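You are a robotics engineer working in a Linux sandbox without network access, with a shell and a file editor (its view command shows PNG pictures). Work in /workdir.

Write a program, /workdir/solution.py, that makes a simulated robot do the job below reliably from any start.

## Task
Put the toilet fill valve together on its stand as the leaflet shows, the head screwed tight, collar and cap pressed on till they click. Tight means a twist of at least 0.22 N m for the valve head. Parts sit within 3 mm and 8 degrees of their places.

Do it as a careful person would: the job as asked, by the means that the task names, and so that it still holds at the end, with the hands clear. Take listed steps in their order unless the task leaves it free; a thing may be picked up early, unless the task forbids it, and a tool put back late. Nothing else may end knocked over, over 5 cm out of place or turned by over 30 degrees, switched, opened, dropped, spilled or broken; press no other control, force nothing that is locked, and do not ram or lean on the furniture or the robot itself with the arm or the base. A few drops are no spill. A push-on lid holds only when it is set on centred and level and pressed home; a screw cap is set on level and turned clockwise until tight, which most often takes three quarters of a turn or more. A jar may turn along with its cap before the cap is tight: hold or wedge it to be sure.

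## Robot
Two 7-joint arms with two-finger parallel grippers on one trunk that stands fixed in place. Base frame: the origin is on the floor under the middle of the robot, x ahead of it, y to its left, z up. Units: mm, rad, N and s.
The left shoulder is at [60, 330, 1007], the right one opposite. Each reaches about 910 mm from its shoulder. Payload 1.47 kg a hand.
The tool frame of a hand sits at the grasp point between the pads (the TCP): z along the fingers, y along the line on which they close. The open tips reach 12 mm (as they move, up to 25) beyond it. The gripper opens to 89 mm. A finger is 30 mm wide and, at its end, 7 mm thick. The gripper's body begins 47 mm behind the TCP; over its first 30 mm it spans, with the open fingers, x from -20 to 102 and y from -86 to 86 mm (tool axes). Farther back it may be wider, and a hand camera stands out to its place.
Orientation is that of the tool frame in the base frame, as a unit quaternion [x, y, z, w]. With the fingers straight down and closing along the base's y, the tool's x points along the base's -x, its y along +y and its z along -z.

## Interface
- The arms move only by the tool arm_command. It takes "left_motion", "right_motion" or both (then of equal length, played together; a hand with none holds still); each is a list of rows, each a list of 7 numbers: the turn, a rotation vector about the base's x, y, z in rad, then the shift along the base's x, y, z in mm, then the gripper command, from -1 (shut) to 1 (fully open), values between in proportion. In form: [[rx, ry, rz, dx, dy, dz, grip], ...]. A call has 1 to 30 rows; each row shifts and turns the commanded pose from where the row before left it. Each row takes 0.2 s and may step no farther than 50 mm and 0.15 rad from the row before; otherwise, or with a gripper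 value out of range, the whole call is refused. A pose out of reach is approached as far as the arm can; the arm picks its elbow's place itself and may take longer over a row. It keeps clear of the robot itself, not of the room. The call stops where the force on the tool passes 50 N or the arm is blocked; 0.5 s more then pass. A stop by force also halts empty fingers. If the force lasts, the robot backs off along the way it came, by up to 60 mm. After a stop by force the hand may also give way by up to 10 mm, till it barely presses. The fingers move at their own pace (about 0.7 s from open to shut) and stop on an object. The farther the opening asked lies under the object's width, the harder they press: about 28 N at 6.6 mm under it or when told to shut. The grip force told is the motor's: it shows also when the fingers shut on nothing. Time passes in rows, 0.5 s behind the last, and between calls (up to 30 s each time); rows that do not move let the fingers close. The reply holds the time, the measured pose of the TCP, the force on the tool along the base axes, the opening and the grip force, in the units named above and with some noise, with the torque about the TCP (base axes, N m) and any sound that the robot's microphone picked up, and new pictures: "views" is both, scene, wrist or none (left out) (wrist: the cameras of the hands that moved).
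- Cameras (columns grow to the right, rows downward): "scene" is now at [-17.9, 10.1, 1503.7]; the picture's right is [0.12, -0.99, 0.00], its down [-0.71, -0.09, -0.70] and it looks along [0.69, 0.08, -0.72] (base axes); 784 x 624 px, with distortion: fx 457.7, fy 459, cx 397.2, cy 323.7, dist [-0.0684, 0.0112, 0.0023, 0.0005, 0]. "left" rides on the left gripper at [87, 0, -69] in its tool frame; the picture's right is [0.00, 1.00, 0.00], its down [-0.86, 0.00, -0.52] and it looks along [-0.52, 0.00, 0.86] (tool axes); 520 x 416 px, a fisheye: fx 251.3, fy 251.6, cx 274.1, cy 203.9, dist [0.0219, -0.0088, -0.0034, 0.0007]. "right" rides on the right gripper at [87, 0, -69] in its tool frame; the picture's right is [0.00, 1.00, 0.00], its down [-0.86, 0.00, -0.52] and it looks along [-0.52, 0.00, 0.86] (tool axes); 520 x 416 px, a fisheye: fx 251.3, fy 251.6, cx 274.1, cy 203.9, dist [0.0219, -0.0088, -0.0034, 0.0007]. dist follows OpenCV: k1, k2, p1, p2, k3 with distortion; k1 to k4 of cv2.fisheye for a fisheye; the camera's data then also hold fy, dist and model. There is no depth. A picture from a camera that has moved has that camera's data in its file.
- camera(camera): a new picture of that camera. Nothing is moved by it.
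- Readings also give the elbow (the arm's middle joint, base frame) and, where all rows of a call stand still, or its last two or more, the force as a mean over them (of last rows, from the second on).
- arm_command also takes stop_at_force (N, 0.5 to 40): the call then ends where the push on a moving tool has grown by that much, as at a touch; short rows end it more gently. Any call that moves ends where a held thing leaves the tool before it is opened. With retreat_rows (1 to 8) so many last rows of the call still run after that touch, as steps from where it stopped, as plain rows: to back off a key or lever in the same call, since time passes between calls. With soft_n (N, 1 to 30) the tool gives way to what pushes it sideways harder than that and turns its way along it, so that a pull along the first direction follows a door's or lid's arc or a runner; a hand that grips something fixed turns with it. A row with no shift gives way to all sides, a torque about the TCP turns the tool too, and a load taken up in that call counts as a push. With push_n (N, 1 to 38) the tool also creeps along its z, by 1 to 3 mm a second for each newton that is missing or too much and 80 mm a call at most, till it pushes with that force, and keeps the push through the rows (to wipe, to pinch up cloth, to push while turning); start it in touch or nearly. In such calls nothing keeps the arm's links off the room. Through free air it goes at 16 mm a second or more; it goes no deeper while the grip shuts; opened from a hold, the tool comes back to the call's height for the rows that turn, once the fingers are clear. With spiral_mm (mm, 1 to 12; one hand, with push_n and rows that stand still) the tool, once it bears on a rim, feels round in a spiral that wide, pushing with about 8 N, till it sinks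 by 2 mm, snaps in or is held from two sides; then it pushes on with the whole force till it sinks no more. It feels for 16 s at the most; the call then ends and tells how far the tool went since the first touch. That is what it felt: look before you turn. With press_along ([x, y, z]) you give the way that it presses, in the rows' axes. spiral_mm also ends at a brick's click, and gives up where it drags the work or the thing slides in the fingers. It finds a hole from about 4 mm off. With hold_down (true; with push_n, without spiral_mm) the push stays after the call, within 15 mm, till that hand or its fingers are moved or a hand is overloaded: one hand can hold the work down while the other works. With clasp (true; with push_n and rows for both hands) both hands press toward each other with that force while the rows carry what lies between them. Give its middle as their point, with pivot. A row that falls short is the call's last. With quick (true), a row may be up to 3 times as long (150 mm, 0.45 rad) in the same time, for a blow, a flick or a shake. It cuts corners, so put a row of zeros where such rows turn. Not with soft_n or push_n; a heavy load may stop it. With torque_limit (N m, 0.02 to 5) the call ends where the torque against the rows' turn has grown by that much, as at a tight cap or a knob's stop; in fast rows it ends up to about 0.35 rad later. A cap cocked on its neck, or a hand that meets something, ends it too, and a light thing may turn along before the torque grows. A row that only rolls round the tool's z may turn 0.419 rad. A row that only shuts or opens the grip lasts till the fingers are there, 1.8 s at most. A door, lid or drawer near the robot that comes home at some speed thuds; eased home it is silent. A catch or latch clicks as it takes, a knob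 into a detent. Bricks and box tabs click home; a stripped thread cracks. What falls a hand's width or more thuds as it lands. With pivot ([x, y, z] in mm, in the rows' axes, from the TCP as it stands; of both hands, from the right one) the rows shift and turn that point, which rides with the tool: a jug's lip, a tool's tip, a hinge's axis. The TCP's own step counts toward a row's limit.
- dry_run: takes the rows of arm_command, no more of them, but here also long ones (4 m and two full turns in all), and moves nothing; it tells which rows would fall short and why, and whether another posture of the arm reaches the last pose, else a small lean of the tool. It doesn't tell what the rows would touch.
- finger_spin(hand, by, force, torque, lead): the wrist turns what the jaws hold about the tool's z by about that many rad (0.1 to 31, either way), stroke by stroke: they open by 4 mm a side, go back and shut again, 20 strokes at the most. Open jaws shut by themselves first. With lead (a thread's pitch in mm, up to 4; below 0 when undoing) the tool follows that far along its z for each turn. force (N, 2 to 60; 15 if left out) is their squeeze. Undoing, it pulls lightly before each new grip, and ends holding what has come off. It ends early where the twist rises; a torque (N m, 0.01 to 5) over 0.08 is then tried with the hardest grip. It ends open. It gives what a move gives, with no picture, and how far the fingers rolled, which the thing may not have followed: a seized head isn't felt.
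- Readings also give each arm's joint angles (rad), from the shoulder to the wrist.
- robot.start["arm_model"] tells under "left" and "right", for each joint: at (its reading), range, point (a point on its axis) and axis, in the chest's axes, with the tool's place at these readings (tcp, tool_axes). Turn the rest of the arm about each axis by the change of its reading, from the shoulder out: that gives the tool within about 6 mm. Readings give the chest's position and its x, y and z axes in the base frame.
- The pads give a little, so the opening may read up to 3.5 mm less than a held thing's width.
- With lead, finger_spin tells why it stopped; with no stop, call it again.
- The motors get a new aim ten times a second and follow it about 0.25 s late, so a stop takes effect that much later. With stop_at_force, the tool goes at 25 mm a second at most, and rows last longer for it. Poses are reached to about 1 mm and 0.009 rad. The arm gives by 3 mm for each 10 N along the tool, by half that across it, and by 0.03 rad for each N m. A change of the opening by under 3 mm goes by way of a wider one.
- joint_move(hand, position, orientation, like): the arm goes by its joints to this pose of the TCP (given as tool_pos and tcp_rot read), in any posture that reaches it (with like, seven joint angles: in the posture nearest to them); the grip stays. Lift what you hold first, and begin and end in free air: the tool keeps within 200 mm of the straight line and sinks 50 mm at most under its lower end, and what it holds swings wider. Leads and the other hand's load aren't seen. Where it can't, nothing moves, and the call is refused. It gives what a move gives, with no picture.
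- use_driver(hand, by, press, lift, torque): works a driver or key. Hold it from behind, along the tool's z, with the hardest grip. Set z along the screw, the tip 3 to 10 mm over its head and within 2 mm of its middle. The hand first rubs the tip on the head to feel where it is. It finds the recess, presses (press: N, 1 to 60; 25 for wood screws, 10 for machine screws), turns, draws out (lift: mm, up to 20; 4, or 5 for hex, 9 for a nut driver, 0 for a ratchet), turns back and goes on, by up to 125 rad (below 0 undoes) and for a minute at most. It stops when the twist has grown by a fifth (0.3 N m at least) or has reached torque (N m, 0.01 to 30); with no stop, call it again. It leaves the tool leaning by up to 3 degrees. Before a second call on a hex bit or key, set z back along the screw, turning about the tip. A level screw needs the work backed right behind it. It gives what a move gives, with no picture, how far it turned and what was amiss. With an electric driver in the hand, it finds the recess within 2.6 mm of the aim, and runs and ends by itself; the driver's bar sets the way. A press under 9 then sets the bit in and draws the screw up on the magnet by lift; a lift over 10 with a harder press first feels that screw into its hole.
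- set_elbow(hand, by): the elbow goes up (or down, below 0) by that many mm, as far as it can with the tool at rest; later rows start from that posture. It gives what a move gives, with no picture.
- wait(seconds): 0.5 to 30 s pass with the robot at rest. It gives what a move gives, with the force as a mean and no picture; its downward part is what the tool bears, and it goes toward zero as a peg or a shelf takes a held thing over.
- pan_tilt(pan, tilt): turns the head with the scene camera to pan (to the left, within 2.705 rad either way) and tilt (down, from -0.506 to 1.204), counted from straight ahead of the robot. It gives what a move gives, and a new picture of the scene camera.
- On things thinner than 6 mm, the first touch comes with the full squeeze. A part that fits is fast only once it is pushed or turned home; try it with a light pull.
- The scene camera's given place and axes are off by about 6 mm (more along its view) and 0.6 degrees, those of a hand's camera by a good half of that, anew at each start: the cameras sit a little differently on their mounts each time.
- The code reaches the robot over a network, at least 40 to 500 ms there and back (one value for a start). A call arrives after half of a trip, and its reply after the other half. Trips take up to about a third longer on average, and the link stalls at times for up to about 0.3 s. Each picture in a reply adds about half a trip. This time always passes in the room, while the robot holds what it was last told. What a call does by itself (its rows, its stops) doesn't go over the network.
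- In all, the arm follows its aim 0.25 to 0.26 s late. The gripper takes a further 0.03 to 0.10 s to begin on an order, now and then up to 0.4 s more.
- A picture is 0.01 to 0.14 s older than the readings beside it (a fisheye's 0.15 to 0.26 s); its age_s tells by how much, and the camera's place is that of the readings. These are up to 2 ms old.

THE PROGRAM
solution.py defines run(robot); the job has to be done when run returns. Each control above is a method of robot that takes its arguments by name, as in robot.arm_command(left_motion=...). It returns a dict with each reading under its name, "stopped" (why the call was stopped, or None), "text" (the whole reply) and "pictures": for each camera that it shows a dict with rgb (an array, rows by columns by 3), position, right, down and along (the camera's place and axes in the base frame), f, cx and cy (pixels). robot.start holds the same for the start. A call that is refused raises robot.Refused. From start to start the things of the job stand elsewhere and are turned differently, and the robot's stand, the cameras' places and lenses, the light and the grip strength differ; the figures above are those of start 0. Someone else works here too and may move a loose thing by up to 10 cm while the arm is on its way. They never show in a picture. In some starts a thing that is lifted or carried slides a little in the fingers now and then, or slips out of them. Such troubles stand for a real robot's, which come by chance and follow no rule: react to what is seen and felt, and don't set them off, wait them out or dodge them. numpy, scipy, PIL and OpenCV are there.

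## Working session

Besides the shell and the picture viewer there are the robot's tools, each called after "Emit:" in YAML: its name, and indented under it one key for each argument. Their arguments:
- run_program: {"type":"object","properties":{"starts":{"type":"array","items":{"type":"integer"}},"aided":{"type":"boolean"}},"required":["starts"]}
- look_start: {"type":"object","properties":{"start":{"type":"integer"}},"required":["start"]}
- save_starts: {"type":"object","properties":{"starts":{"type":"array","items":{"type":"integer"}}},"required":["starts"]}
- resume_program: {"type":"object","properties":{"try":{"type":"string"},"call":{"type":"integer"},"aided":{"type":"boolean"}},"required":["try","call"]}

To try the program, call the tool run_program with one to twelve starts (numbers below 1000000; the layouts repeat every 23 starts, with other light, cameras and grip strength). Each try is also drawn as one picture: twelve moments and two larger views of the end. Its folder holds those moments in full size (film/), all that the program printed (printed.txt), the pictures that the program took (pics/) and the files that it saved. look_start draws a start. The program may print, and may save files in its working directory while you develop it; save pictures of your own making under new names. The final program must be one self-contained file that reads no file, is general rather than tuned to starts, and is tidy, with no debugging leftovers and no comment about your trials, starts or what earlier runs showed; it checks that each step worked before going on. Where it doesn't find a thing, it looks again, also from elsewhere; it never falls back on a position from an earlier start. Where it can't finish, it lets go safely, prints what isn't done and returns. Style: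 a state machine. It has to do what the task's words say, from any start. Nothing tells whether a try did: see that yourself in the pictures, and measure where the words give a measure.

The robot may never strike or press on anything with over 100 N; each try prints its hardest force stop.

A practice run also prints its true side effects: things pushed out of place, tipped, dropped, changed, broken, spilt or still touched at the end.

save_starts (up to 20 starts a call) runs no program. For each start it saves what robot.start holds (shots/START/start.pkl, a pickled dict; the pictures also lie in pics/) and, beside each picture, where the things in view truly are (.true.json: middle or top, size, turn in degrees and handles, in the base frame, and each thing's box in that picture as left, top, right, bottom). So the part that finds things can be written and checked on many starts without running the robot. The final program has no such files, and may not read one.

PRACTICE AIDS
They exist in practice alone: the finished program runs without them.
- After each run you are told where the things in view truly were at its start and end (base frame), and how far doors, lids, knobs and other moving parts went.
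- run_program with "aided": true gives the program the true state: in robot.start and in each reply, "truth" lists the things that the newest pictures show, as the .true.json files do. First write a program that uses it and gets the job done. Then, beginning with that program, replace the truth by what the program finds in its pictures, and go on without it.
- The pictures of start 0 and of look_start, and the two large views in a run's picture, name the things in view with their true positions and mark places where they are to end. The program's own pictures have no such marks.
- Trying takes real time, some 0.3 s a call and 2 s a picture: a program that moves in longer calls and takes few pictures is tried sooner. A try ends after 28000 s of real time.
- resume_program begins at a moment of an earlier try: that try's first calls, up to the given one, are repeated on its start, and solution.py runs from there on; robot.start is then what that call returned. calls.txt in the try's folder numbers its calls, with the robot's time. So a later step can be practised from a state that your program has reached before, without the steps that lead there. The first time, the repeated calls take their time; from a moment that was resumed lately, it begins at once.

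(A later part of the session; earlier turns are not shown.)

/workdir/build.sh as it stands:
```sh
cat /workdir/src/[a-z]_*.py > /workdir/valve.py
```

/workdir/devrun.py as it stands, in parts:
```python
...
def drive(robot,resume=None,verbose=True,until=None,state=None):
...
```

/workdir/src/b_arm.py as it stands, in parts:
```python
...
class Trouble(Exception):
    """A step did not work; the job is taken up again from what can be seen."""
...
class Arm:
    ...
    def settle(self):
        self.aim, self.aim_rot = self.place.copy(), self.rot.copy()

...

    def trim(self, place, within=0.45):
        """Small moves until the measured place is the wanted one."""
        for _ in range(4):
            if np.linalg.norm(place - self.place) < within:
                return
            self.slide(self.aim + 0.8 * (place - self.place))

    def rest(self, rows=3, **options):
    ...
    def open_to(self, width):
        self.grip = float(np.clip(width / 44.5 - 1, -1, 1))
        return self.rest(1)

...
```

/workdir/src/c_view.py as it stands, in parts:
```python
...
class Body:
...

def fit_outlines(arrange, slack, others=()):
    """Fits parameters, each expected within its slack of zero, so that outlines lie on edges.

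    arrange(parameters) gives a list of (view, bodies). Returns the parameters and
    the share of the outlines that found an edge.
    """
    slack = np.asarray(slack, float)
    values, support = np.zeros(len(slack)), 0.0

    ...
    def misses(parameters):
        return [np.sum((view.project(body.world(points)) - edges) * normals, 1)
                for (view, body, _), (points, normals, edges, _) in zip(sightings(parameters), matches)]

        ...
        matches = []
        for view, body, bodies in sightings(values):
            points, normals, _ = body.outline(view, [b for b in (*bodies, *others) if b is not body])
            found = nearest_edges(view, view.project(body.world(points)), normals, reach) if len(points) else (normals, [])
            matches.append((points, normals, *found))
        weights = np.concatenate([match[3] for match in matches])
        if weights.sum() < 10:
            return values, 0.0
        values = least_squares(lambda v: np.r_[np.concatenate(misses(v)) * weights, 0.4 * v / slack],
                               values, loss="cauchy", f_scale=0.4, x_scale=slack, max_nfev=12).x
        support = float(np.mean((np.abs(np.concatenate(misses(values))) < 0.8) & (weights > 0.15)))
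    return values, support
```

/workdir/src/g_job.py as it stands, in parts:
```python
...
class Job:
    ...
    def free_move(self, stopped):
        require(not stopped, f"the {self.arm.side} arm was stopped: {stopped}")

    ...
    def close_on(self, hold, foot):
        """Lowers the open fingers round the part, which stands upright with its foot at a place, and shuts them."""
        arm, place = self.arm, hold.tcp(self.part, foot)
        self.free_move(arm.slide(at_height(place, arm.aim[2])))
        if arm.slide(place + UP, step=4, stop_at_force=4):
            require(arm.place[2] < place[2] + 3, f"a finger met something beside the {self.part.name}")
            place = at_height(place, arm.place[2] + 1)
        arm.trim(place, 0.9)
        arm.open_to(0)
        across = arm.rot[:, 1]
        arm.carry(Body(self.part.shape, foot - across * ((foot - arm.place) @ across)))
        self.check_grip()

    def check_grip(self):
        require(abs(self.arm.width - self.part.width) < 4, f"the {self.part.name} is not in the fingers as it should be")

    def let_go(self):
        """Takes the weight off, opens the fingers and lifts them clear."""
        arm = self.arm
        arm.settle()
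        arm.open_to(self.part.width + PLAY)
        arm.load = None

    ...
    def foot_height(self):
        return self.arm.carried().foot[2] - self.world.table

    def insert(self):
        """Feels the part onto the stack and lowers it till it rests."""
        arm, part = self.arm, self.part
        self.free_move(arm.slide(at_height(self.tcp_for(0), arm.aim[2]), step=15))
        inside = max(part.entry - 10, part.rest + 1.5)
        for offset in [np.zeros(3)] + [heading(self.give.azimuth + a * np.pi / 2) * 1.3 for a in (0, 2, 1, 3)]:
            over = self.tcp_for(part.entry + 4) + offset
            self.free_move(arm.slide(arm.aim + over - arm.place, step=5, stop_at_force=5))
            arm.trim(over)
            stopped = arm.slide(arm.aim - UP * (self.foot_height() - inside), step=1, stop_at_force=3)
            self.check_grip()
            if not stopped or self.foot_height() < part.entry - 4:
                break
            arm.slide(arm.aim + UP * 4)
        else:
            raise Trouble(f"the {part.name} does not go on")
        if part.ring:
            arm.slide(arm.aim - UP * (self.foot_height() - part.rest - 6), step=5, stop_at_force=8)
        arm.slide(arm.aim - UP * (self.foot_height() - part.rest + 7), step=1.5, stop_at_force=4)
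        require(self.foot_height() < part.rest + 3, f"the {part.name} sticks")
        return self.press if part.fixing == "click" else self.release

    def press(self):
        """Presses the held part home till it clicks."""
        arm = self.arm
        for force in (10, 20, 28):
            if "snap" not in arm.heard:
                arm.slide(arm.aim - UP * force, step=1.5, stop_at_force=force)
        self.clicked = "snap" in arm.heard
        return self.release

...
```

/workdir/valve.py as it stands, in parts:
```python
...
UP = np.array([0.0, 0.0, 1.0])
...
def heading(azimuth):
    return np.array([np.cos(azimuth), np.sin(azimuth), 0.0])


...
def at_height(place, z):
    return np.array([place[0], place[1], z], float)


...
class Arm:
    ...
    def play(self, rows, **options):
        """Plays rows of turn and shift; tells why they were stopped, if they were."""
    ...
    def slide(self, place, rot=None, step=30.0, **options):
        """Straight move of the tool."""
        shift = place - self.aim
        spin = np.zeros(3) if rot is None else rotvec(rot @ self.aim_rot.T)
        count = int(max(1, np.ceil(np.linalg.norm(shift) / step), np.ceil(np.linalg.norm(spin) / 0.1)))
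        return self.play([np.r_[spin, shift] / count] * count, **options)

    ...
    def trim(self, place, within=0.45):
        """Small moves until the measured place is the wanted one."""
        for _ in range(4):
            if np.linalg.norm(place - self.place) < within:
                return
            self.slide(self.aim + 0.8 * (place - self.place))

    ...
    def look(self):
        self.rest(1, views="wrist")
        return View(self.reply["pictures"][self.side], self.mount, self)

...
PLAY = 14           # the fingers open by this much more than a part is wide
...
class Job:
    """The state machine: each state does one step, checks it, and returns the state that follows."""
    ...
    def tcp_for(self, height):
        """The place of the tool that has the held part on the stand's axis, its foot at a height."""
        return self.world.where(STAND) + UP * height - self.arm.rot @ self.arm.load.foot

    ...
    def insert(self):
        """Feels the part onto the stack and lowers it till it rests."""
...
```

Emit:
resume_program:
  try: "018_start0"
  call: 53
  aided: true

```text
start 0: the program ran to its end; ended at 191 s after 74 calls; force stops 0; side effects: fv washer is still touched; picture: runs/020_start0/film.png
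truly, at the start (base frame, mm): valve stand middle [697.0, 56.0, 822.0], turned -92.0 degrees; cone washer middle [589.0, 47.0, 747.0], turned -15.0 degrees; float cup middle [624.0, 206.0, 765.0], turned -72.0 degrees; inlet filter middle [687.0, -225.0, 755.0], turned 175.0 degrees; valve seal middle [676.0, -101.0, 749.0], turned -119.0 degrees; lock collar middle [668.0, 313.0, 748.0], turned -157.0 degrees; valve head middle [703.0, -171.0, 757.0], turned -6.0 degrees; valve cap middle [830.0, -9.0, 754.0], turned 2.0 degrees; filter holder middle [595.0, -65.0, 748.0], turned -90.0 degrees
truly, at the end (base frame, mm): valve stand middle [697.0, 56.0, 822.0], turned -91.0 degrees; cone washer middle [698.0, 54.0, 914.0], turned -18.0 degrees; float cup middle [624.0, 206.0, 765.0], turned -72.0 degrees; inlet filter middle [687.0, -225.0, 755.0], turned 175.0 degrees; valve seal middle [676.0, -101.0, 749.0], turned -119.0 degrees; lock collar middle [668.0, 313.0, 748.0], turned -157.0 degrees; valve head middle [703.0, -171.0, 757.0], turned -6.0 degrees; valve cap middle [830.0, -9.0, 754.0], turned 2.0 degrees; filter holder middle [595.0, -65.0, 748.0], turned -90.0 degrees; leaflet middle [881.0, 325.0, 873.0], turned -90.0 degrees
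== probe [cone washer] call 53 t=0 real=0 cpu=0
try 0.7 0 from [ 0.19 -1.03  0.19] end [  0.39  -0.53 -12.21] F [-1.6  0.8  1.4] False
try 0.7 1.57 from [-0.01  0.37 -0.41] end [ -0.11   0.27 -13.31] F [ 0.4  0.4 -0.7] False
try 0.7 3.14 from [-0.91 -0.53 -0.31] end [ -0.31  -0.73 -12.01] F [2.6 1.1 1. ] False
try 0.7 4.71 from [ 0.39 -0.03  0.29] end [  0.39  -0.43 -11.31] F [ 0.   0.5 -0.5] False
[([697.0, 56.0, 822.0], 0), ([698.0, 56.0, 914.0], 0)]
    #85 147 r a d=[  0.   0. -12.] r=0.00 p=[687.5, 50.3, 928.3] F=[0.2, -0.1, -0.9] Tz=0.0 w=43.4 5.5 STOP stopped in row 7 (right hand): the force on the tool changed by as muc 
try 1.2 0 from [ 0.79 -0.63  0.79] end [ 0.39  0.27 -2.71] F [ 0.2 -0.1 -0.9] True
    #92 154 r a d=[  0.   0. -12.] r=0.00 p=[688.6, 50.1, 929.9] F=[0.3, -0.7, 0.9] Tz=0.0 w=43.4 5.5 STOP stopped in row 6 (right hand): the force on the tool changed by as muc 
try 1.2 1.57 from [0.59 0.97 0.69] end [ 1.49  0.07 -1.11] F [ 0.3 -0.7  0.9] True
try 1.2 3.14 from [-1.61 -0.93 -0.51] end [ -0.71  -0.43 -10.41] F [2.7 2.  2.1] False
try 1.2 4.71 from [-0.01 -1.53 -0.31] end [ -0.21  -0.53 -12.71] F [0.3 2.  1.2] False
[([697.0, 56.0, 822.0], 0), ([697.0, 54.0, 913.0], 1)]
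    #108 172 r a d=[  0.   0. -12.] r=0.00 p=[689.3, 50.2, 930.0] F=[1.7, 0.4, 0.2] Tz=0.01 w=43.4 5.5 STOP stopped in row 6 (right hand): the force on the tool changed by as muc 
try 1.7 0 from [ 1.49 -0.63 -0.11] end [ 2.19  0.17 -1.01] F [1.7 0.4 0.2] True
    #115 179 r a d=[  0.   0. -12.] r=0.00 p=[686.9, 50.5, 928.9] F=[-1.0, -0.6, 0.9] Tz=-0.06 w=43.4 5.5 STOP stopped in row 5 (right hand): the force on the tool changed by as muc 
try 1.7 1.57 from [-0.21  1.27  0.19] end [-0.21  0.47 -2.11] F [-1.  -0.6  0.9] True
    #118 182 r a d=[  0.   0. -12.] r=0.00 p=[684.8, 49.0, 929.6] F=[0.2, 0.6, 0.3] Tz=0.01 w=43.4 5.5 STOP stopped in row 6 (right hand): the force on the tool changed by as muc 
try 1.7 3.14 from [-1.91 -0.73 -0.31] end [-2.31 -1.03 -1.41] F [0.2 0.6 0.3] True
    #125 189 r a d=[  0.   0. -12.] r=0.00 p=[686.7, 47.2, 929.8] F=[-0.1, -0.3, 1.1] Tz=0.02 w=43.4 5.5 STOP stopped in row 6 (right hand): the force on the tool changed by as muc 
try 1.7 4.71 from [ 0.39 -3.13  0.89] end [-0.41 -2.83 -1.21] F [-0.1 -0.3  1.1] True
[([697.0, 56.0, 822.0], 0), ([698.0, 54.0, 914.0], 1)]
```

```bash
cd /workdir; grep -v '#' $(ls -d runs/* | tail -1)/printed.txt | cut -c1-170
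```

```text
== probe [cone washer] call 53 t=0 real=0 cpu=0
try 0.7 0 from [ 0.19 -1.03  0.19] end [  0.39  -0.53 -12.21] F [-1.6  0.8  1.4] False
try 0.7 1.57 from [-0.01  0.37 -0.41] end [ -0.11   0.27 -13.31] F [ 0.4  0.4 -0.7] False
try 0.7 3.14 from [-0.91 -0.53 -0.31] end [ -0.31  -0.73 -12.01] F [2.6 1.1 1. ] False
try 0.7 4.71 from [ 0.39 -0.03  0.29] end [  0.39  -0.43 -11.31] F [ 0.   0.5 -0.5] False
[([697.0, 56.0, 822.0], 0), ([698.0, 56.0, 914.0], 0)]
try 1.2 0 from [ 0.79 -0.63  0.79] end [ 0.39  0.27 -2.71] F [ 0.2 -0.1 -0.9] True
try 1.2 1.57 from [0.59 0.97 0.69] end [ 1.49  0.07 -1.11] F [ 0.3 -0.7  0.9] True
try 1.2 3.14 from [-1.61 -0.93 -0.51] end [ -0.71  -0.43 -10.41] F [2.7 2.  2.1] False
try 1.2 4.71 from [-0.01 -1.53 -0.31] end [ -0.21  -0.53 -12.71] F [0.3 2.  1.2] False
[([697.0, 56.0, 822.0], 0), ([697.0, 54.0, 913.0], 1)]
try 1.7 0 from [ 1.49 -0.63 -0.11] end [ 2.19  0.17 -1.01] F [1.7 0.4 0.2] True
try 1.7 1.57 from [-0.21  1.27  0.19] end [-0.21  0.47 -2.11] F [-1.  -0.6  0.9] True
try 1.7 3.14 from [-1.91 -0.73 -0.31] end [-2.31 -1.03 -1.41] F [0.2 0.6 0.3] True
try 1.7 4.71 from [ 0.39 -3.13  0.89] end [-0.41 -2.83 -1.21] F [-0.1 -0.3  1.1] True
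[([697.0, 56.0, 822.0], 0), ([698.0, 54.0, 914.0], 1)]
```

```bash
cd /workdir; cat > solution.py <<'EOF'
import sys; sys.path.insert(0,'/workdir')
import devrun
from valve import *
def probe(job):
    arm,part=job.arm,job.part
    job.robot.verbose=False
    arm.slide(at_height(job.tcp_for(0), arm.aim[2]), step=15)
    base=job.tcp_for(part.entry+4)+[-0.4,-0.6,0]
    def tr():
        arm.look(); return [ (t['centre'],t['tilt']) for t in arm.reply['truth'] if t['name'] in ('valve stand','cone washer')]
    for r in (2.0,2.8):
      for a in (0,1.57,3.14,4.71):
        over=base+heading(a)*r
        arm.slide(arm.aim+over-arm.place); arm.trim(over,0.7); p0=arm.place-base
        st=arm.slide(arm.aim-UP*12,step=1.5,stop_at_force=4)
        print('try',r,a,'from',p0,'end',arm.place-base,'F',arm.force,bool(st))
        if st:
            z0=arm.place[2]; c=arm.aim-UP*3.5
            th=np.sqrt(np.arange(1,61)*2*0.8/(1.0/6.28)); pts=[c+heading(t)*t/6.28 for t in th]
            for i in range(0,60,5):
                seg=np.diff([arm.aim]+pts[i:i+5],axis=0)
                arm.play([np.r_[0,0,0,d] for d in seg])
                print('    ',i,pts[i+4]-base,arm.place-base,arm.force)
                if arm.place[2]<z0-2.2: break
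        arm.slide(at_height(arm.aim,over[2]+1),step=3)
        print(tr())
Job.probe=probe
def run(robot): devrun.drive(robot,resume=('018_start0',53),state='probe')
EOF
```

```text
(no output)
```

Emit:
resume_program:
  try: "018_start0"
  call: 53
  aided: true

```text
start 0: the program ran to its end; ended at 225 s after 91 calls; force stops 0; side effects: fv washer is still touched; picture: runs/021_start0/film.png
truly, at the start (base frame, mm): valve stand middle [697.0, 56.0, 822.0], turned -92.0 degrees; cone washer middle [589.0, 47.0, 747.0], turned -15.0 degrees; float cup middle [624.0, 206.0, 765.0], turned -72.0 degrees; inlet filter middle [687.0, -225.0, 755.0], turned 175.0 degrees; valve seal middle [676.0, -101.0, 749.0], turned -119.0 degrees; lock collar middle [668.0, 313.0, 748.0], turned -157.0 degrees; valve head middle [703.0, -171.0, 757.0], turned -6.0 degrees; valve cap middle [830.0, -9.0, 754.0], turned 2.0 degrees; filter holder middle [595.0, -65.0, 748.0], turned -90.0 degrees
truly, at the end (base frame, mm): valve stand middle [695.0, 54.0, 823.0], turned -93.0 degrees; cone washer middle [694.0, 53.0, 910.0], turned -18.0 degrees; float cup middle [624.0, 206.0, 765.0], turned -72.0 degrees; inlet filter middle [687.0, -225.0, 755.0], turned 175.0 degrees; valve seal middle [676.0, -101.0, 749.0], turned -119.0 degrees; lock collar middle [668.0, 313.0, 748.0], turned -157.0 degrees; valve head middle [703.0, -171.0, 757.0], turned -6.0 degrees; valve cap middle [830.0, -9.0, 754.0], turned 2.0 degrees; filter holder middle [595.0, -65.0, 748.0], turned -90.0 degrees; leaflet middle [881.0, 325.0, 873.0], turned -90.0 degrees
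1] F [ 0.1 -0.8  0.4] True
     0 [ 3.68  0.68 -4.51] [ 3.29  0.57 -1.21] [-1.2 -1.3  4.3]
     5 [ 1.58 -1.03 -4.51] [ 2.09 -0.03 -1.41] [1.6 1.6 2.5]
     10 [ 4.77 -0.69 -4.51] [ 3.29 -0.33 -1.21] [-3.4  1.   4.5]
     15 [ 2.81  2.13 -4.51] [ 4.09  0.47 -1.11] [ 0.6 -1.5  2.8]
     20 [ 0.4  -0.48 -4.51] [ 1.39  0.37 -1.31] [2.4 1.8 4.5]
     25 [ 3.12 -2.88 -4.51] [ 1.19 -0.63 -1.31] [-3.3  1.1  4.1]
     30 [ 5.87 -0.42 -4.51] [ 3.49  0.37 -1.31] [-3.8 -1.5  4.6]
     35 [ 4.06  2.84 -4.51] [ 4.69  1.27 -1.31] [-1.  -0.5  3.9]
     40 [ 0.36  2.12 -4.51] [ 2.29  1.27 -1.21] [2.4 1.1 2.3]
     45 [-0.36 -1.59 -4.51] [-0.71 -0.13 -5.21] [ 1.4  0.6 -1.7]
[([696.0, 56.0, 822.0], 0), ([695.0, 54.0, 915.0], 1)]
    #115 189 r a d=[  0.   0. -12.] r=0.00 p=[686.4, 51.6, 929.7] F=[-1.2, 0.9, 0.6] Tz=0.01 w=43.4 4 STOP stopped in row 5 (right hand): the force on the tool changed by as muc 
try 2.8 1.57 from [-0.41  2.27 -0.01] end [-0.31  2.17 -1.31] F [-1.2  0.9  0.6] True
     0 [ 0.48  2.98 -4.81] [-0.11  2.27 -1.41] [-3.8 -1.8  5.3]
     5 [-1.62  1.27 -4.81] [-0.31  2.17 -1.41] [2.4 1.6 4.4]
     10 [ 1.57  1.61 -4.81] [ 0.69  2.27 -1.41] [-2.6  0.2  4.2]
     15 [-0.39  4.43 -4.81] [ 1.09  2.57 -1.41] [ 0.1 -2.3  5.4]
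     20 [-2.8   1.82 -4.81] [-1.31  2.07 -1.21] [2.1 0.6 4.1]
     25 [-0.08 -0.58 -4.81] [-0.61 -0.43 -5.01] [0.8 2.3 0.2]
[([696.0, 56.0, 822.0], 0), ([697.0, 55.0, 914.0], 1)]
    #128 206 r a d=[  0.   0. -12.] r=0.00 p=[684.3, 50.3, 929.5] F=[0.3, 0.3, 0.7] Tz=0.0 w=43.4 4 STOP stopped in row 5 (right hand): the force on the tool changed by as muc 
try 2.8 3.14 from [-2.71 -0.03 -0.51] end [-2.41  0.87 -1.51] F [0.3 0.3 0.7] True
     0 [-1.62  1.68 -5.01] [-1.91  0.57 -1.51] [-2.3 -1.4  4.5]
     5 [-3.72 -0.03 -5.01] [-1.81 -0.93 -4.51] [4.1 0.1 0.6]
[([695.0, 54.0, 823.0], 1), ([693.0, 54.0, 911.0], 1)]
    #137 216 r a d=[  0.   0. -12.] r=0.00 p=[686.6, 46.5, 930.0] F=[0.8, -0.3, 0.9] Tz=0.03 w=43.4 4 STOP stopped in row 5 (right hand): the force on the tool changed by as muc 
try 2.8 4.71 from [-0.31 -3.03 -0.41] end [-0.11 -2.93 -1.01] F [ 0.8 -0.3  0.9] True
     0 [ 0.68 -2.12 -4.51] [ 0.49 -2.43 -1.21] [-1.7 -1.7  4.7]
     5 [-1.42 -3.83 -4.51] [-0.31 -2.83 -1.31] [ 1.3 -0.1  4.3]
     10 [ 1.77 -3.49 -4.51] [ 0.39 -2.43 -1.31] [-1.8 -0.4  4.9]
     15 [-0.19 -0.67 -4.51] [ 0.89 -2.13 -1.31] [-0.7 -0.8  5.4]
     20 [-2.6  -3.28 -4.51] [-1.91 -1.53 -5.31] [2.1 3.2 0.5]
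[([695.0, 54.0, 823.0], 0), ([694.0, 53.0, 910.0], 1)]
```

```bash
cd /workdir; grep -v '#' $(ls -d runs/* | tail -1)/printed.txt | cut -c1-170 | head -40
```

```text
== probe [cone washer] call 53 t=0 real=0 cpu=0
try 2.0 0 from [1.89 0.47 0.49] end [  0.69   0.17 -10.81] F [ 0.9  0.9 -1.5] False
[([697.0, 56.0, 822.0], 0), ([697.0, 57.0, 914.0], 0)]
try 2.0 1.57 from [-0.21  1.87  0.09] end [ 0.49  1.77 -1.91] F [-0.6 -0.6  0. ] True
     0 [ 1.28  2.58 -5.41] [ 0.79  1.77 -2.01] [-3.1 -3.5  3.7]
     5 [-0.82  0.87 -5.41] [ 0.29  1.47 -2.41] [ 2.3 -1.1  3.9]
     10 [ 2.37  1.21 -5.41] [ 1.09  1.17 -5.81] [-2.2  0.7 -1.4]
[([697.0, 56.0, 822.0], 0), ([700.0, 57.0, 914.0], 0)]
try 2.0 3.14 from [-2.01  0.47  0.29] end [-2.61  0.47 -1.31] F [ 0.  -0.1  1.1] True
     0 [-1.82  1.28 -4.81] [-2.61  0.67 -1.41] [-1.9 -1.4  5. ]
     5 [-3.92 -0.43 -4.81] [-3.01  0.47 -1.51] [2.8 0.8 4.8]
     10 [-0.73 -0.09 -4.81] [-1.71  0.57 -1.41] [-4.3 -1.   3.9]
     15 [-2.69  2.73 -4.81] [-0.71  0.77 -6.61] [ 3.9 -1.7 -0.8]
[([697.0, 56.0, 822.0], 0), ([693.0, 58.0, 913.0], 0)]
try 2.0 4.71 from [ 0.79 -2.63  0.19] end [ 0.39 -2.13 -1.21] F [-0.2  0.   0.9] True
     0 [ 1.18 -1.32 -4.71] [ 1.19 -1.53 -1.21] [-2.3 -1.8  5.1]
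     5 [-0.92 -3.03 -4.71] [ 0.19 -2.13 -1.11] [1.7 1.5 3.4]
     10 [ 2.27 -2.69 -4.71] [ 0.49 -2.73 -1.31] [-2.6 -0.8  5.5]
     15 [ 0.31  0.13 -4.71] [ 1.19 -2.03 -1.21] [-0.4 -2.2  4.9]
     20 [-2.1  -2.48 -4.71] [-2.41 -2.53 -1.51] [ 1.4 -0.3  2.9]
     25 [ 0.62 -4.88 -4.71] [-1.91 -2.63 -1.41] [-3.7  0.   4.9]
     30 [ 3.37 -2.42 -4.71] [ 1.29 -2.43 -1.51] [-3.7 -2.4  5.5]
     35 [ 1.56  0.84 -4.71] [ 2.19 -1.33 -1.31] [-0.1 -2.3  5.5]
     40 [-2.14  0.12 -4.71] [-0.91  0.37 -6.01] [ 3.8  0.3 -1. ]
[([696.0, 56.0, 823.0], 0), ([695.0, 56.0, 911.0], 0)]
try 2.8 0 from [ 2.89 -0.03 -0.31] end [ 2.89 -0.13 -1.01] F [ 0.1 -0.8  0.4] True
     0 [ 3.68  0.68 -4.51] [ 3.29  0.57 -1.21] [-1.2 -1.3  4.3]
     5 [ 1.58 -1.03 -4.51] [ 2.09 -0.03 -1.41] [1.6 1.6 2.5]
     10 [ 4.77 -0.69 -4.51] [ 3.29 -0.33 -1.21] [-3.4  1.   4.5]
     15 [ 2.81  2.13 -4.51] [ 4.09  0.47 -1.11] [ 0.6 -1.5  2.8]
     20 [ 0.4  -0.48 -4.51] [ 1.39  0.37 -1.31] [2.4 1.8 4.5]
     25 [ 3.12 -2.88 -4.51] [ 1.19 -0.63 -1.31] [-3.3  1.1  4.1]
     30 [ 5.87 -0.42 -4.51] [ 3.49  0.37 -1.31] [-3.8 -1.5  4.6]
     35 [ 4.06  2.84 -4.51] [ 4.69  1.27 -1.31] [-1.  -0.5  3.9]
     40 [ 0.36  2.12 -4.51] [ 2.29  1.27 -1.21] [2.4 1.1 2.3]
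     45 [-0.36 -1.59 -4.51] [-0.71 -0.13 -5.21] [ 1.4  0.6 -1.7]
[([696.0, 56.0, 822.0], 0), ([695.0, 54.0, 915.0], 1)]
try 2.8 1.57 from [-0.41  2.27 -0.01] end [-0.31  2.17 -1.31] F [-1.2  0.9  0.6] True
     0 [ 0.48  2.98 -4.81] [-0.11  2.27 -1.41] [-3.8 -1.8  5.3]
     5 [-1.62  1.27 -4.81] [-0.31  2.17 -1.41] [2.4 1.6 4.4]
```

```bash
cd /workdir; python - <<'EOF'
p='src/c_view.py'; s=open(p).read()
s=s.replace('''        values = least_squares(lambda v: np.r_[np.concatenate(misses(v)) * weights, 0.4 * v / slack],
                               values, loss="cauchy", f_scale=0.4, x_scale=slack, max_nfev=12).x
''','''        values = least_squares(lambda v: np.r_[softened(np.concatenate(misses(v)) * weights), v / slack],
                               values, x_scale=slack, max_nfev=12).x
''')
s=s.replace('''def fit_outlines(''','''def softened(misses):
    """Misses in pixels, scaled for a least-squares fit so that the large ones count for little."""
    return 0.5 * np.sign(misses) * np.sqrt(np.log1p((misses / 0.4) ** 2))


def fit_outlines(''')
open(p,'w').write(s)
p='src/b_arm.py'; s=open(p).read()
s=s.replace('''    def trim(self, place, within=0.45):
        """Small moves until the measured place is the wanted one."""
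        for _ in range(4):
            if np.linalg.norm(place - self.place) < within:
                return
            self.slide(self.aim + 0.8 * (place - self.place))
''','''    def trim(self, place, within):
        """Small moves until the measured place is the wanted one."""
        for _ in range(3):
            if np.linalg.norm((place - self.place) / within) < 1:
                return
            self.slide(self.aim + 0.7 * (place - self.place))

    def relax(self):
        """Takes the load off the tool."""
        self.slide(self.place)
''')
open(p,'w').write(s)
p='src/g_job.py'; s=open(p).read()
a=s.index('        inside = max(part.entry - 10'); b=s.index('        if part.ring:\n            arm.slide(')
s=s[:a]+'''        over = self.tcp_for(part.entry + 3.5)
        self.free_move(arm.slide(arm.aim + over - arm.place, step=5, stop_at_force=5))
        arm.trim(over, (0.6, 0.6, 1.5))
        arm.slide(arm.aim - UP * 9, step=1.5, stop_at_force=4)
        self.check_grip()
        if self.foot_height() > part.entry - 3:
            self.feel_round()
'''+s[b:]
s=s.replace('''    def press(self):''','''    def feel_round(self):
        """Slides the part lightly over the rim in a spiral till it sinks in."""
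        arm = self.arm
        middle = arm.aim - UP * 4
        spiral = [middle + heading(angle) * 0.19 * angle for angle in np.sqrt(np.arange(1, 61) * 9.5)]
        for first in range(0, len(spiral), 4):
            arm.play([np.r_[0, 0, 0, shift] for shift in np.diff([arm.aim, *spiral[first:first + 4]], axis=0)])
            if self.foot_height() < self.part.entry - 3:
                arm.slide(at_height(arm.place, arm.aim[2]))
                return
        raise Trouble(f"the {self.part.name} does not go on")

    def press(self):''')
s=s.replace('''        arm.settle()
        arm.open_to(self.part.width + PLAY)''','''        arm.relax()
        arm.open_to(self.part.width + PLAY)''')
s=s.replace("arm.trim(place, 0.9)","arm.trim(place, (1.5, 1.5, 0.9))")
open(p,'w').write(s)
EOF
sh build.sh
cat > solution.py <<'EOF'
import sys; sys.path.insert(0,'/workdir')
import devrun
def run(robot): devrun.drive(robot,resume=('018_start0',50))
EOF
cat > last.sh <<'EOF'
d=$(ls -d /workdir/runs/* | tail -1); echo $d; cut -c1-${1:-190} $d/printed.txt | sed 's/STOP stopped in row/STOP/; s/(.* hand): the force on the tool changed.*//; s/ r=0.00//; s/ r=-0.00//'
EOF
```

```text
(no output)
```

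Emit:
resume_program:
  try: "018_start0"
  call: 50
  aided: true

```text
start 0: the program ran to its end; ended at 240 s after 72 calls; force stops 0; side effects: none; picture: runs/022_start0/film.png
truly, at the start (base frame, mm): valve stand middle [697.0, 56.0, 822.0], turned -92.0 degrees; cone washer middle [589.0, 47.0, 747.0], turned -15.0 degrees; float cup middle [624.0, 206.0, 765.0], turned -72.0 degrees; inlet filter middle [687.0, -225.0, 755.0], turned 175.0 degrees; valve seal middle [676.0, -101.0, 749.0], turned -119.0 degrees; lock collar middle [668.0, 313.0, 748.0], turned -157.0 degrees; valve head middle [703.0, -171.0, 757.0], turned -6.0 degrees; valve cap middle [830.0, -9.0, 754.0], turned 2.0 degrees; filter holder middle [595.0, -65.0, 748.0], turned -90.0 degrees
truly, at the end (base frame, mm): valve stand middle [696.0, 56.0, 822.0], turned -92.0 degrees; cone washer middle [696.0, 57.0, 767.0], turned -19.0 degrees; float cup middle [695.0, 57.0, 816.0], turned -83.0 degrees; inlet filter middle [687.0, -225.0, 755.0], turned 175.0 degrees; valve seal middle [676.0, -101.0, 749.0], turned -119.0 degrees; lock collar middle [696.0, 56.0, 783.0], turned -179.0 degrees; valve head middle [703.0, -171.0, 757.0], turned -6.0 degrees; valve cap middle [830.0, -9.0, 754.0], turned 2.0 degrees; filter holder middle [595.0, -65.0, 748.0], turned -90.0 degrees; leaflet middle [881.0, 325.0, 873.0], turned -90.0 degrees
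[-0.01, 0.08, -0.27] Tz=-0.03 w=55.0 wrist  
   fit_held shift=[ 0.51 -0.07  0.38] lean=0.1 support=0.88 err=[-0.1  0.7 -0.9] tilt=0
   locate shift=[-2.8   1.55  0.  ] support=0.56 err=[-2.7  1.6 -0.7] tilt=0
== insert [float cup] call 110 t=217 real=94 cpu=6
    #111 218 l a d=[ 39.1 -16.7   0. ] r=0.00 p=[684.8, 59.8, 972.1] F=[0.3, -0.1, 0.1] Tz=-0.02 w=55.0  
    #112 220 l a d=[  0.1   1.2 -22. ] r=0.00 p=[684.7, 61.1, 950.5] F=[0.1, -0.6, -0.2] Tz=-0.02 w=55.0 5  
    #113 222 l a d=[ 0.  0. -9.] r=0.00 p=[685.6, 61.5, 945.7] F=[0.5, 0.5, 1.3] Tz=0.0 w=55.0 4 STOP stopped in row 6 (left hand): the force on the tool changed by as much 
    #114 224 l a d=[ 1.2 -0.1 -4. ] r=0.00 p=[686.5, 60.8, 940.5] F=[3.1, -2.0, -0.7] Tz=-0.01 w=55.0  
    #115 224 l a d=[-0.3 -0.6  0. ] r=0.00 p=[686.5, 60.8, 940.5] F=[3.2, -2.4, 0.0] Tz=-0.06 w=55.0  
    #116 229 l a d=[   0.     0.  -101.9] r=0.00 p=[686.4, 60.9, 839.5] F=[2.4, -2.0, 1.5] Tz=0.01 w=55.0 8  
    #117 231 l a d=[  0.    0.  -13.9] r=0.00 p=[686.5, 60.7, 832.6] F=[0.4, -1.5, 2.3] Tz=-0.02 w=55.0 4 STOP stopped in row 8 (left hand): the force on the tool changed by as much 
== release [float cup] call 117 t=231 real=111 cpu=6
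    #118 232 l a d=[0. 0. 0.] r=0.00 p=[686.4, 60.8, 832.6] F=[2.75, -1.63, 0.46] Tz=0.0 w=55.0  
    #119 233 l a d=[0. 0. 0.] r=0.00 p=[684.9, 61.8, 832.4] F=[0.78, -0.24, 0.24] Tz=0.0 w=67.9  
    #120 238 l a d=[  0.    0.  189.5] r=0.00 p=[686.6, 60.5, 1022.4] F=[-0.4, 0.1, 0.3] Tz=0.03 w=67.9  
    #121 239 l a d=[-73.5  31.6   0. ] r=0.00 p=[612.7, 91.9, 1021.7] F=[-0.3, -0.8, 0.1] Tz=-0.02 w=67.9  
== inspect [float cup] call 121 t=239 real=116 cpu=6
    #122 240 l a d=[0. 0. 0.] r=0.00 p=[613.0, 91.9, 1021.8] F=[0.21, -0.41, -0.07] Tz=0.0 w=67.9 wrist  
   height_on_stand float cup 46.25805352381868 stand err=[-0.6  0.9 -0.7] tilt=0 true={'name': 'float cup', 'centre': [695.0, 57.0, 816.0], 'size': [55.0, 55.0, 50.0], 'yaw': -83.0, 'tilt': 0, 'foot_top_z': [791.0, 841.0]}
Traceback (most recent call last):
  File "/workdir/devrun.py", line 96, in drive
    st=job.step(st) if hasattr(job,'step') else st()
                                                ~~^^
  File "/workdir/valve.py", line 1162, in inspect
    require(abs(height - part.seat) < 3.5, f"the {part.name} is not home")
    ~~~~~~~^^^^^^^^^^^^^^^^^^^^^^^^^^^^^^^^^^^^^^^^^^^^^^^^^^^^^^^^^^^^^^^
  File "/workdir/valve.py", line 897, in require
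    raise Trouble(trouble)
valve.Trouble: the float cup is not home
```

```bash
cd /workdir; sh last.sh | head -150
```

```text
/workdir/runs/022_start0
== offer [cone washer] call 50 t=0 real=0 cpu=0
    #51 109 r a d=[  0.   0. 133.] p=[579.2, 39.4, 947.1] F=[-0.2, 0.4, -0.9] Tz=0.0 w=43.4  
    #52 110 r j d=[0 0 0] p=[649.0, 26.6, 954.9] F=[0.0, 0.2, 0.6] Tz=0.05 w=43.4  [0.536, 0.48, 0.007, 2.082, -0.01, -0.524, 0.005]
    #53 111 r a d=[0. 0. 0.] p=[649.1, 26.3, 954.7] F=[0.03, -0.02, -0.09] Tz=0.0 w=43.4 wrist  
   fit_held shift=[ 0.71 -0.68  0.97] lean=0.3 support=0.63 err=[ 0.5 -1.4 -0.4] tilt=0
   locate shift=[ 0.01 -0.02  0.  ] support=0.80 err=[ 0.3 -0.5 -0.7] tilt=0
== insert [cone washer] call 53 t=111 real=4 cpu=1
    #54 112 r a d=[37.6 23.7  0. ] p=[688.3, 50.5, 953.7] F=[0.2, 0.2, -0.1] Tz=0.01 w=43.4  
    #55 114 r a d=[ -1.4  -0.3 -21.3] p=[686.0, 49.7, 933.8] F=[0.7, -0.2, 0.0] Tz=-0.01 w=43.4 5  
    #56 114 r a d=[ 0.6  0.4 -1. ] p=[686.8, 50.0, 932.6] F=[-0.2, 0.4, -1.0] Tz=0.03 w=43.4  
    #57 116 r a d=[ 0.  0. -9.] p=[686.7, 49.8, 923.7] F=[1.2, -0.8, -1.5] Tz=0.04 w=43.4 4 STOP 6 
    #58 122 r a d=[   0.     0.  -133.8] p=[686.1, 49.9, 789.2] F=[0.6, 0.1, 0.3] Tz=-0.03 w=43.4 8  
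    #59 124 r a d=[  0.    0.  -12.3] p=[686.4, 49.9, 785.2] F=[-1.4, -0.4, 0.6] Tz=0.01 w=43.4 4 STOP 7 
== release [cone washer] call 59 t=124 real=17 cpu=1
    #60 125 r a d=[0. 0. 0.] p=[686.4, 50.7, 784.9] F=[0.12, -0.17, 0.4] Tz=0.03 w=43.4  
    #61 126 r a d=[0. 0. 0.] p=[686.0, 50.6, 784.9] F=[0.3, -0.07, 0.08] Tz=0.02 w=57.5  
    #62 131 r a d=[  0.    0.  183.6] p=[687.1, 48.6, 968.7] F=[0.6, 0.7, 0.1] Tz=0.05 w=57.5  
    #63 132 r a d=[-68.4 -41.4   0. ] p=[617.1, 8.4, 967.9] F=[-0.6, -0.2, 0.9] Tz=0.02 w=57.5  
== inspect [cone washer] call 63 t=132 real=21 cpu=1
      [truth] moved cone washer [659.0, 33.0, 937.0] -> [696.0, 57.0, 767.0] tilt 0
    #64 133 r a d=[0. 0. 0.] p=[617.6, 8.6, 967.9] F=[-0.15, 0.02, -0.09] Tz=0.02 w=57.5 wrist  
   height_on_stand cone washer 19.29344915759825 stand err=[-0.5 -0.1 -0.7] tilt=0 true={'name': 'cone washer', 'centre': [696.0, 57.0, 767.0], 'size': [44.0, 44.0, 14.0], 'yaw': -19.0, 'til
== next_part [cone washer] call 64 t=133 real=23 cpu=1
== choose [lock collar] call 64 t=133 real=23 cpu=1
   plan lock collar left tilt=1.1 az=-0.03->-0.41 cost=0.0+0.0 spot=None
== approach [lock collar] call 64 t=133 real=24 cpu=1
    #65 137 r j d=[0 0 0] p=[473.1, -259.2, 1148.9] F=[-0.2, 0.4, 0.8] Tz=-0.02 w=57.5  [0.178, -0.166, -0.005, 1.698, -0.005, 1.607, -0.002]
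    #66 140 l j d=[0 0 0] p=[655.5, 313.9, 938.9] F=[-0.9, 0.2, -0.3] Tz=0.07 w=88.6  [0.0, 0.307, 0.024, 2.442, -0.005, -0.705, -0.005]
    #67 141 l a d=[0. 0. 0.] p=[655.7, 313.8, 939.1] F=[0.18, -0.38, -0.1] Tz=0.0 w=88.6  
    #68 142 l a d=[0. 0. 0.] p=[655.7, 313.8, 939.1] F=[-0.04, 0.0, -0.37] Tz=0.02 w=88.6 wrist  
   observe stand*:2.0/2 holder*:2.0/11 collar*:2.0/1 cup:2.0/1 filter:2.0/4 head:2.0/3 seal*:2.0/2 cap*:2.0/2
   plan lock collar left tilt=1.1 az=-0.03->-0.41 cost=0.0+0.0 spot=None
== grasp [lock collar] call 68 t=142 real=31 cpu=3
    #69 144 l a d=[-0.3  0.3  0. ] p=[655.7, 313.8, 939.1] F=[-0.3, 0.6, -0.2] Tz=0.0 w=88.6  
    #70 145 l a d=[0. 0. 0.] p=[655.5, 314.4, 939.1] F=[-0.04, -0.02, -0.05] Tz=-0.01 w=52.8  
    #71 151 l a d=[   0.     0.  -135.2] p=[655.6, 314.0, 804.1] F=[-0.6, 0.6, -1.3] Tz=0.0 w=52.8 5  
    #72 152 l a d=[0. 0. 0.] p=[655.9, 313.9, 804.0] F=[-0.09, -0.07, 0.0] Tz=-0.02 w=52.8 wrist  
   observe collar*:2.0/1
    #73 153 l a d=[-0.1 -0.1  0. ] p=[654.7, 313.8, 804.3] F=[-1.2, -0.3, -0.3] Tz=0.02 w=52.8  
    #74 156 l a d=[  0.   0. -37.] p=[655.7, 313.9, 766.8] F=[-0.1, -0.2, -0.1] Tz=-0.01 w=52.8 4  
    #75 157 l a d=[-0.3  0.1 -0.9] p=[655.8, 314.0, 766.3] F=[-0.5, 0.6, -0.3] Tz=0.0 w=52.8  
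    #76 158 l a d=[0. 0. 0.] p=[655.8, 314.1, 766.2] F=[0.06, -0.14, -0.2] Tz=0.01 w=39.4  
    #77 159 l a d=[ 0.  0. 50.] p=[655.1, 313.5, 817.2] F=[-0.3, 0.3, 0.2] Tz=0.0 w=39.4  
== offer [lock collar] call 77 t=159 real=42 cpu=3
    #78 162 l a d=[  0.    0.  133.1] p=[655.3, 313.3, 949.5] F=[0.5, 0.8, 0.0] Tz=-0.02 w=39.4  
    #79 163 l j d=[0 0 0] p=[644.1, 76.2, 955.3] F=[0.0, -0.2, 0.6] Tz=0.01 w=39.4  [0.398, 0.353, 0.014, 2.29, 0.007, -0.597, -0.007]
    #80 164 l a d=[0. 0. 0.] p=[644.2, 76.3, 955.2] F=[0.02, -0.07, -0.32] Tz=0.0 w=39.4 wrist  
   fit_held shift=[ 0.31 -0.24  0.44] lean=0.1 support=0.81 err=[-0.4  0.7 -0.8] tilt=0
   locate shift=[-0.81  2.37  0.  ] support=0.77 err=[-1.7  0.8 -0.7] tilt=0
== insert [lock collar] call 80 t=164 real=48 cpu=3
    #81 166 l a d=[ 40.7 -15.5   0. ] p=[684.5, 60.7, 956.3] F=[1.0, -0.1, 0.5] Tz=0.02 w=39.4  
    #82 167 l a d=[  0.5   0.7 -22. ] p=[686.1, 61.8, 934.2] F=[-1.0, -0.2, 0.8] Tz=0.0 w=39.4 5  
    #83 168 l a d=[-0.8 -0.3  0. ] p=[686.2, 61.7, 933.8] F=[0.5, -0.1, -0.2] Tz=0.0 w=39.4  
    #84 169 l a d=[-0.9 -0.2  0.3] p=[685.1, 61.1, 934.3] F=[-0.2, -0.5, -1.3] Tz=0.01 w=39.4  
    #85 171 l a d=[ 0.  0. -9.] p=[684.5, 61.6, 924.9] F=[2.8, -0.2, 0.2] Tz=0.01 w=39.4 4  
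    #86 176 l a d=[   0.     0.  -116.2] p=[684.7, 61.1, 810.1] F=[2.7, 0.2, 1.5] Tz=0.0 w=39.4 8  
    #87 179 l a d=[  0.    0.  -14.4] p=[685.3, 61.2, 800.6] F=[1.2, -0.9, -0.1] Tz=-0.02 w=39.4 4 heard: snap STOP 10 
== press [lock collar] call 87 t=179 real=62 cpu=3
== release [lock collar] call 87 t=179 real=62 cpu=3
    #88 179 l a d=[0. 0. 0.] p=[685.3, 61.2, 800.6] F=[1.62, -0.04, -0.12] Tz=0.0 w=39.4  
    #89 180 l a d=[0. 0. 0.] p=[684.2, 61.0, 800.7] F=[0.64, -0.09, -0.04] Tz=0.02 w=53.0  
    #90 185 l a d=[  0.    0.  170.9] p=[683.1, 61.0, 970.6] F=[0.9, -0.2, 0.6] Tz=-0.02 w=53.0  
    #91 186 l a d=[-73.4  31.8   0. ] p=[611.4, 94.2, 971.0] F=[-0.3, -0.9, 0.1] Tz=0.03 w=53.0  
== inspect [lock collar] call 91 t=186 real=66 cpu=3
      [truth] moved lock collar [655.0, 71.0, 937.0] -> [696.0, 56.0, 783.0] tilt 0
    #92 187 l a d=[0. 0. 0.] p=[611.8, 94.4, 970.9] F=[0.04, 0.04, -0.1] Tz=-0.01 w=53.0 wrist  
   height_on_stand lock collar 35.3989513000348 stand err=[-0.8  0.9 -0.7] tilt=0 true={'name': 'lock collar', 'centre': [696.0, 56.0, 783.0], 'size': [40.0, 40.0, 16.0], 'yaw': -179.0, 'til
== next_part [lock collar] call 92 t=187 real=68 cpu=3
== choose [float cup] call 92 t=187 real=68 cpu=3
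   plan float cup left tilt=1.1 az=-0.22->-0.41 cost=0.0+0.0 spot=None
== approach [float cup] call 92 t=187 real=68 cpu=4
    #93 189 l j d=[0 0 0] p=[613.9, 207.1, 948.8] F=[0.6, -0.4, 0.1] Tz=-0.02 w=53.0  [0.262, 0.215, -0.047, 2.546, -0.01, -0.717, 0.012]
    #94 191 l a d=[  0.   0. -10.] p=[613.8, 208.1, 938.6] F=[0.3, 0.2, 0.9] Tz=-0.02 w=53.0 6  
    #95 192 l a d=[0. 0. 0.] p=[613.8, 208.1, 938.6] F=[-0.09, -0.16, 0.09] Tz=-0.02 w=89.0  
    #96 193 l a d=[0. 0. 0.] p=[613.8, 208.1, 938.6] F=[0.3, -0.17, -0.12] Tz=0.0 w=89.0 wrist  
   observe stand*:2.0/0 holder*:2.0/1 cup*:2.0/1 filter*:2.0/2 head*:2.0/1 seal*:2.0/2 cap*:2.0/2
   plan float cup left tilt=1.1 az=-0.22->-0.41 cost=0.0+0.0 spot=None
== grasp [float cup] call 96 t=193 real=74 cpu=5
    #97 195 l a d=[-0.3  0.2  0. ] p=[613.7, 209.3, 938.8] F=[0.3, 0.0, -0.1] Tz=0.03 w=89.0  
    #98 196 l a d=[0. 0. 0.] p=[613.7, 209.3, 938.8] F=[-0.26, -0.09, -0.37] Tz=-0.03 w=67.5  
    #99 202 l a d=[   0.     0.  -118.7] p=[614.3, 208.2, 822.0] F=[-0.4, -0.1, 0.7] Tz=-0.03 w=67.5 5  
    #100 202 l a d=[0. 0. 0.] p=[614.2, 208.3, 822.2] F=[-0.33, 0.19, -0.23] Tz=0.0 w=67.5 wrist  
   observe cup*:2.0/1
    #101 204 l a d=[0.3 0.2 0. ] p=[614.1, 208.1, 821.2] F=[-0.1, -0.7, 0.7] Tz=0.01 w=67.5  
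    #102 206 l a d=[  0.   0. -37.] p=[613.1, 209.8, 783.9] F=[-0.5, -0.5, 0.7] Tz=0.0 w=67.5 4  
    #103 207 l a d=[ 0.5 -0.8 -1.3] p=[613.4, 208.7, 783.0] F=[0.1, 1.1, -1.1] Tz=-0.01 w=67.5  
    #104 208 l a d=[ 0.3 -0.  -0.6] p=[614.6, 208.8, 781.8] F=[-0.5, -0.2, -0.3] Tz=-0.01 w=67.5  
    #105 210 l a d=[0. 0. 0.] p=[614.6, 207.7, 782.0] F=[0.14, -0.1, -0.07] Tz=-0.03 w=55.0  
    #106 211 l a d=[ 0.  0. 50.] p=[614.0, 208.7, 831.8] F=[0.1, 0.6, -0.3] Tz=-0.01 w=55.0  
== offer [float cup] call 106 t=211 real=87 cpu=6
    #107 214 l a d=[  0.    0.  147.6] p=[614.3, 207.8, 980.5] F=[0.5, -0.5, 0.3] Tz=0.02 w=55.0  
    #108 215 l j d=[0 0 0] p=[645.8, 77.2, 978.9] F=[-0.2, 0.0, 0.7] Tz=0.03 w=55.0  [0.394, 0.295, 0.012, 2.285, 0.0, -0.534, -0.005]
    #109 216 l a d=[ 0.   0.  -6.7] p=[645.5, 77.0, 971.2] F=[-0.1, -0.4, 0.2] Tz=-0.01 w=55.0 6  
    #110 217 l a d=[0. 0. 0.] p=[645.5, 77.1, 972.0] F=[-0.01, 0.08, -0.27] Tz=-0.03 w=55.0 wrist  
   fit_held shift=[ 0.51 -0.07  0.38] lean=0.1 support=0.88 err=[-0.1  0.7 -0.9] tilt=0
   locate shift=[-2.8   1.55  0.  ] support=0.56 err=[-2.7  1.6 -0.7] tilt=0
== insert [float cup] call 110 t=217 real=94 cpu=6
    #111 218 l a d=[ 39.1 -16.7   0. ] p=[684.8, 59.8, 972.1] F=[0.3, -0.1, 0.1] Tz=-0.02 w=55.0  
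    #112 220 l a d=[  0.1   1.2 -22. ] p=[684.7, 61.1, 950.5] F=[0.1, -0.6, -0.2] Tz=-0.02 w=55.0 5  
    #113 222 l a d=[ 0.  0. -9.] p=[685.6, 61.5, 945.7] F=[0.5, 0.5, 1.3] Tz=0.0 w=55.0 4 STOP 6 
    #114 224 l a d=[ 1.2 -0.1 -4. ] p=[686.5, 60.8, 940.5] F=[3.1, -2.0, -0.7] Tz=-0.01 w=55.0  
    #115 224 l a d=[-0.3 -0.6  0. ] p=[686.5, 60.8, 940.5] F=[3.2, -2.4, 0.0] Tz=-0.06 w=55.0  
    #116 229 l a d=[   0.     0.  -101.9] p=[686.4, 60.9, 839.5] F=[2.4, -2.0, 1.5] Tz=0.01 w=55.0 8  
    #117 231 l a d=[  0.    0.  -13.9] p=[686.5, 60.7, 832.6] F=[0.4, -1.5, 2.3] Tz=-0.02 w=55.0 4 STOP 8 
== release [float cup] call 117 t=231 real=111 cpu=6
    #118 232 l a d=[0. 0. 0.] p=[686.4, 60.8, 832.6] F=[2.75, -1.63, 0.46] Tz=0.0 w=55.0  
    #119 233 l a d=[0. 0. 0.] p=[684.9, 61.8, 832.4] F=[0.78, -0.24, 0.24] Tz=0.0 w=67.9  
    #120 238 l a d=[  0.    0.  189.5] p=[686.6, 60.5, 1022.4] F=[-0.4, 0.1, 0.3] Tz=0.03 w=67.9  
    #121 239 l a d=[-73.5  31.6   0. ] p=[612.7, 91.9, 1021.7] F=[-0.3, -0.8, 0.1] Tz=-0.02 w=67.9  
== inspect [float cup] call 121 t=239 real=116 cpu=6
    #122 240 l a d=[0. 0. 0.] p=[613.0, 91.9, 1021.8] F=[0.21, -0.41, -0.07] Tz=0.0 w=67.9 wrist  
   height_on_stand float cup 46.25805352381868 stand err=[-0.6  0.9 -0.7] tilt=0 true={'name': 'float cup', 'centre': [695.0, 57.0, 816.0], 'size': [55.0, 55.0, 50.0], 'yaw': -83.0, 'tilt': 
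Traceback (most recent call last):
  File "/workdir/devrun.py", line 96, in drive
    st=job.step(st) if hasattr(job,'step') else st()
                                                ~~^^
  File "/workdir/valve.py", line 1162, in inspect
    require(abs(height - part.seat) < 3.5, f"the {part.name} is not home")
    ~~~~~~~^^^^^^^^^^^^^^^^^^^^^^^^^^^^^^^^^^^^^^^^^^^^^^^^^^^^^^^^^^^^^^^
  File "/workdir/valve.py", line 897, in require
    raise Trouble(trouble)
valve.Trouble: the float cup is not home
```

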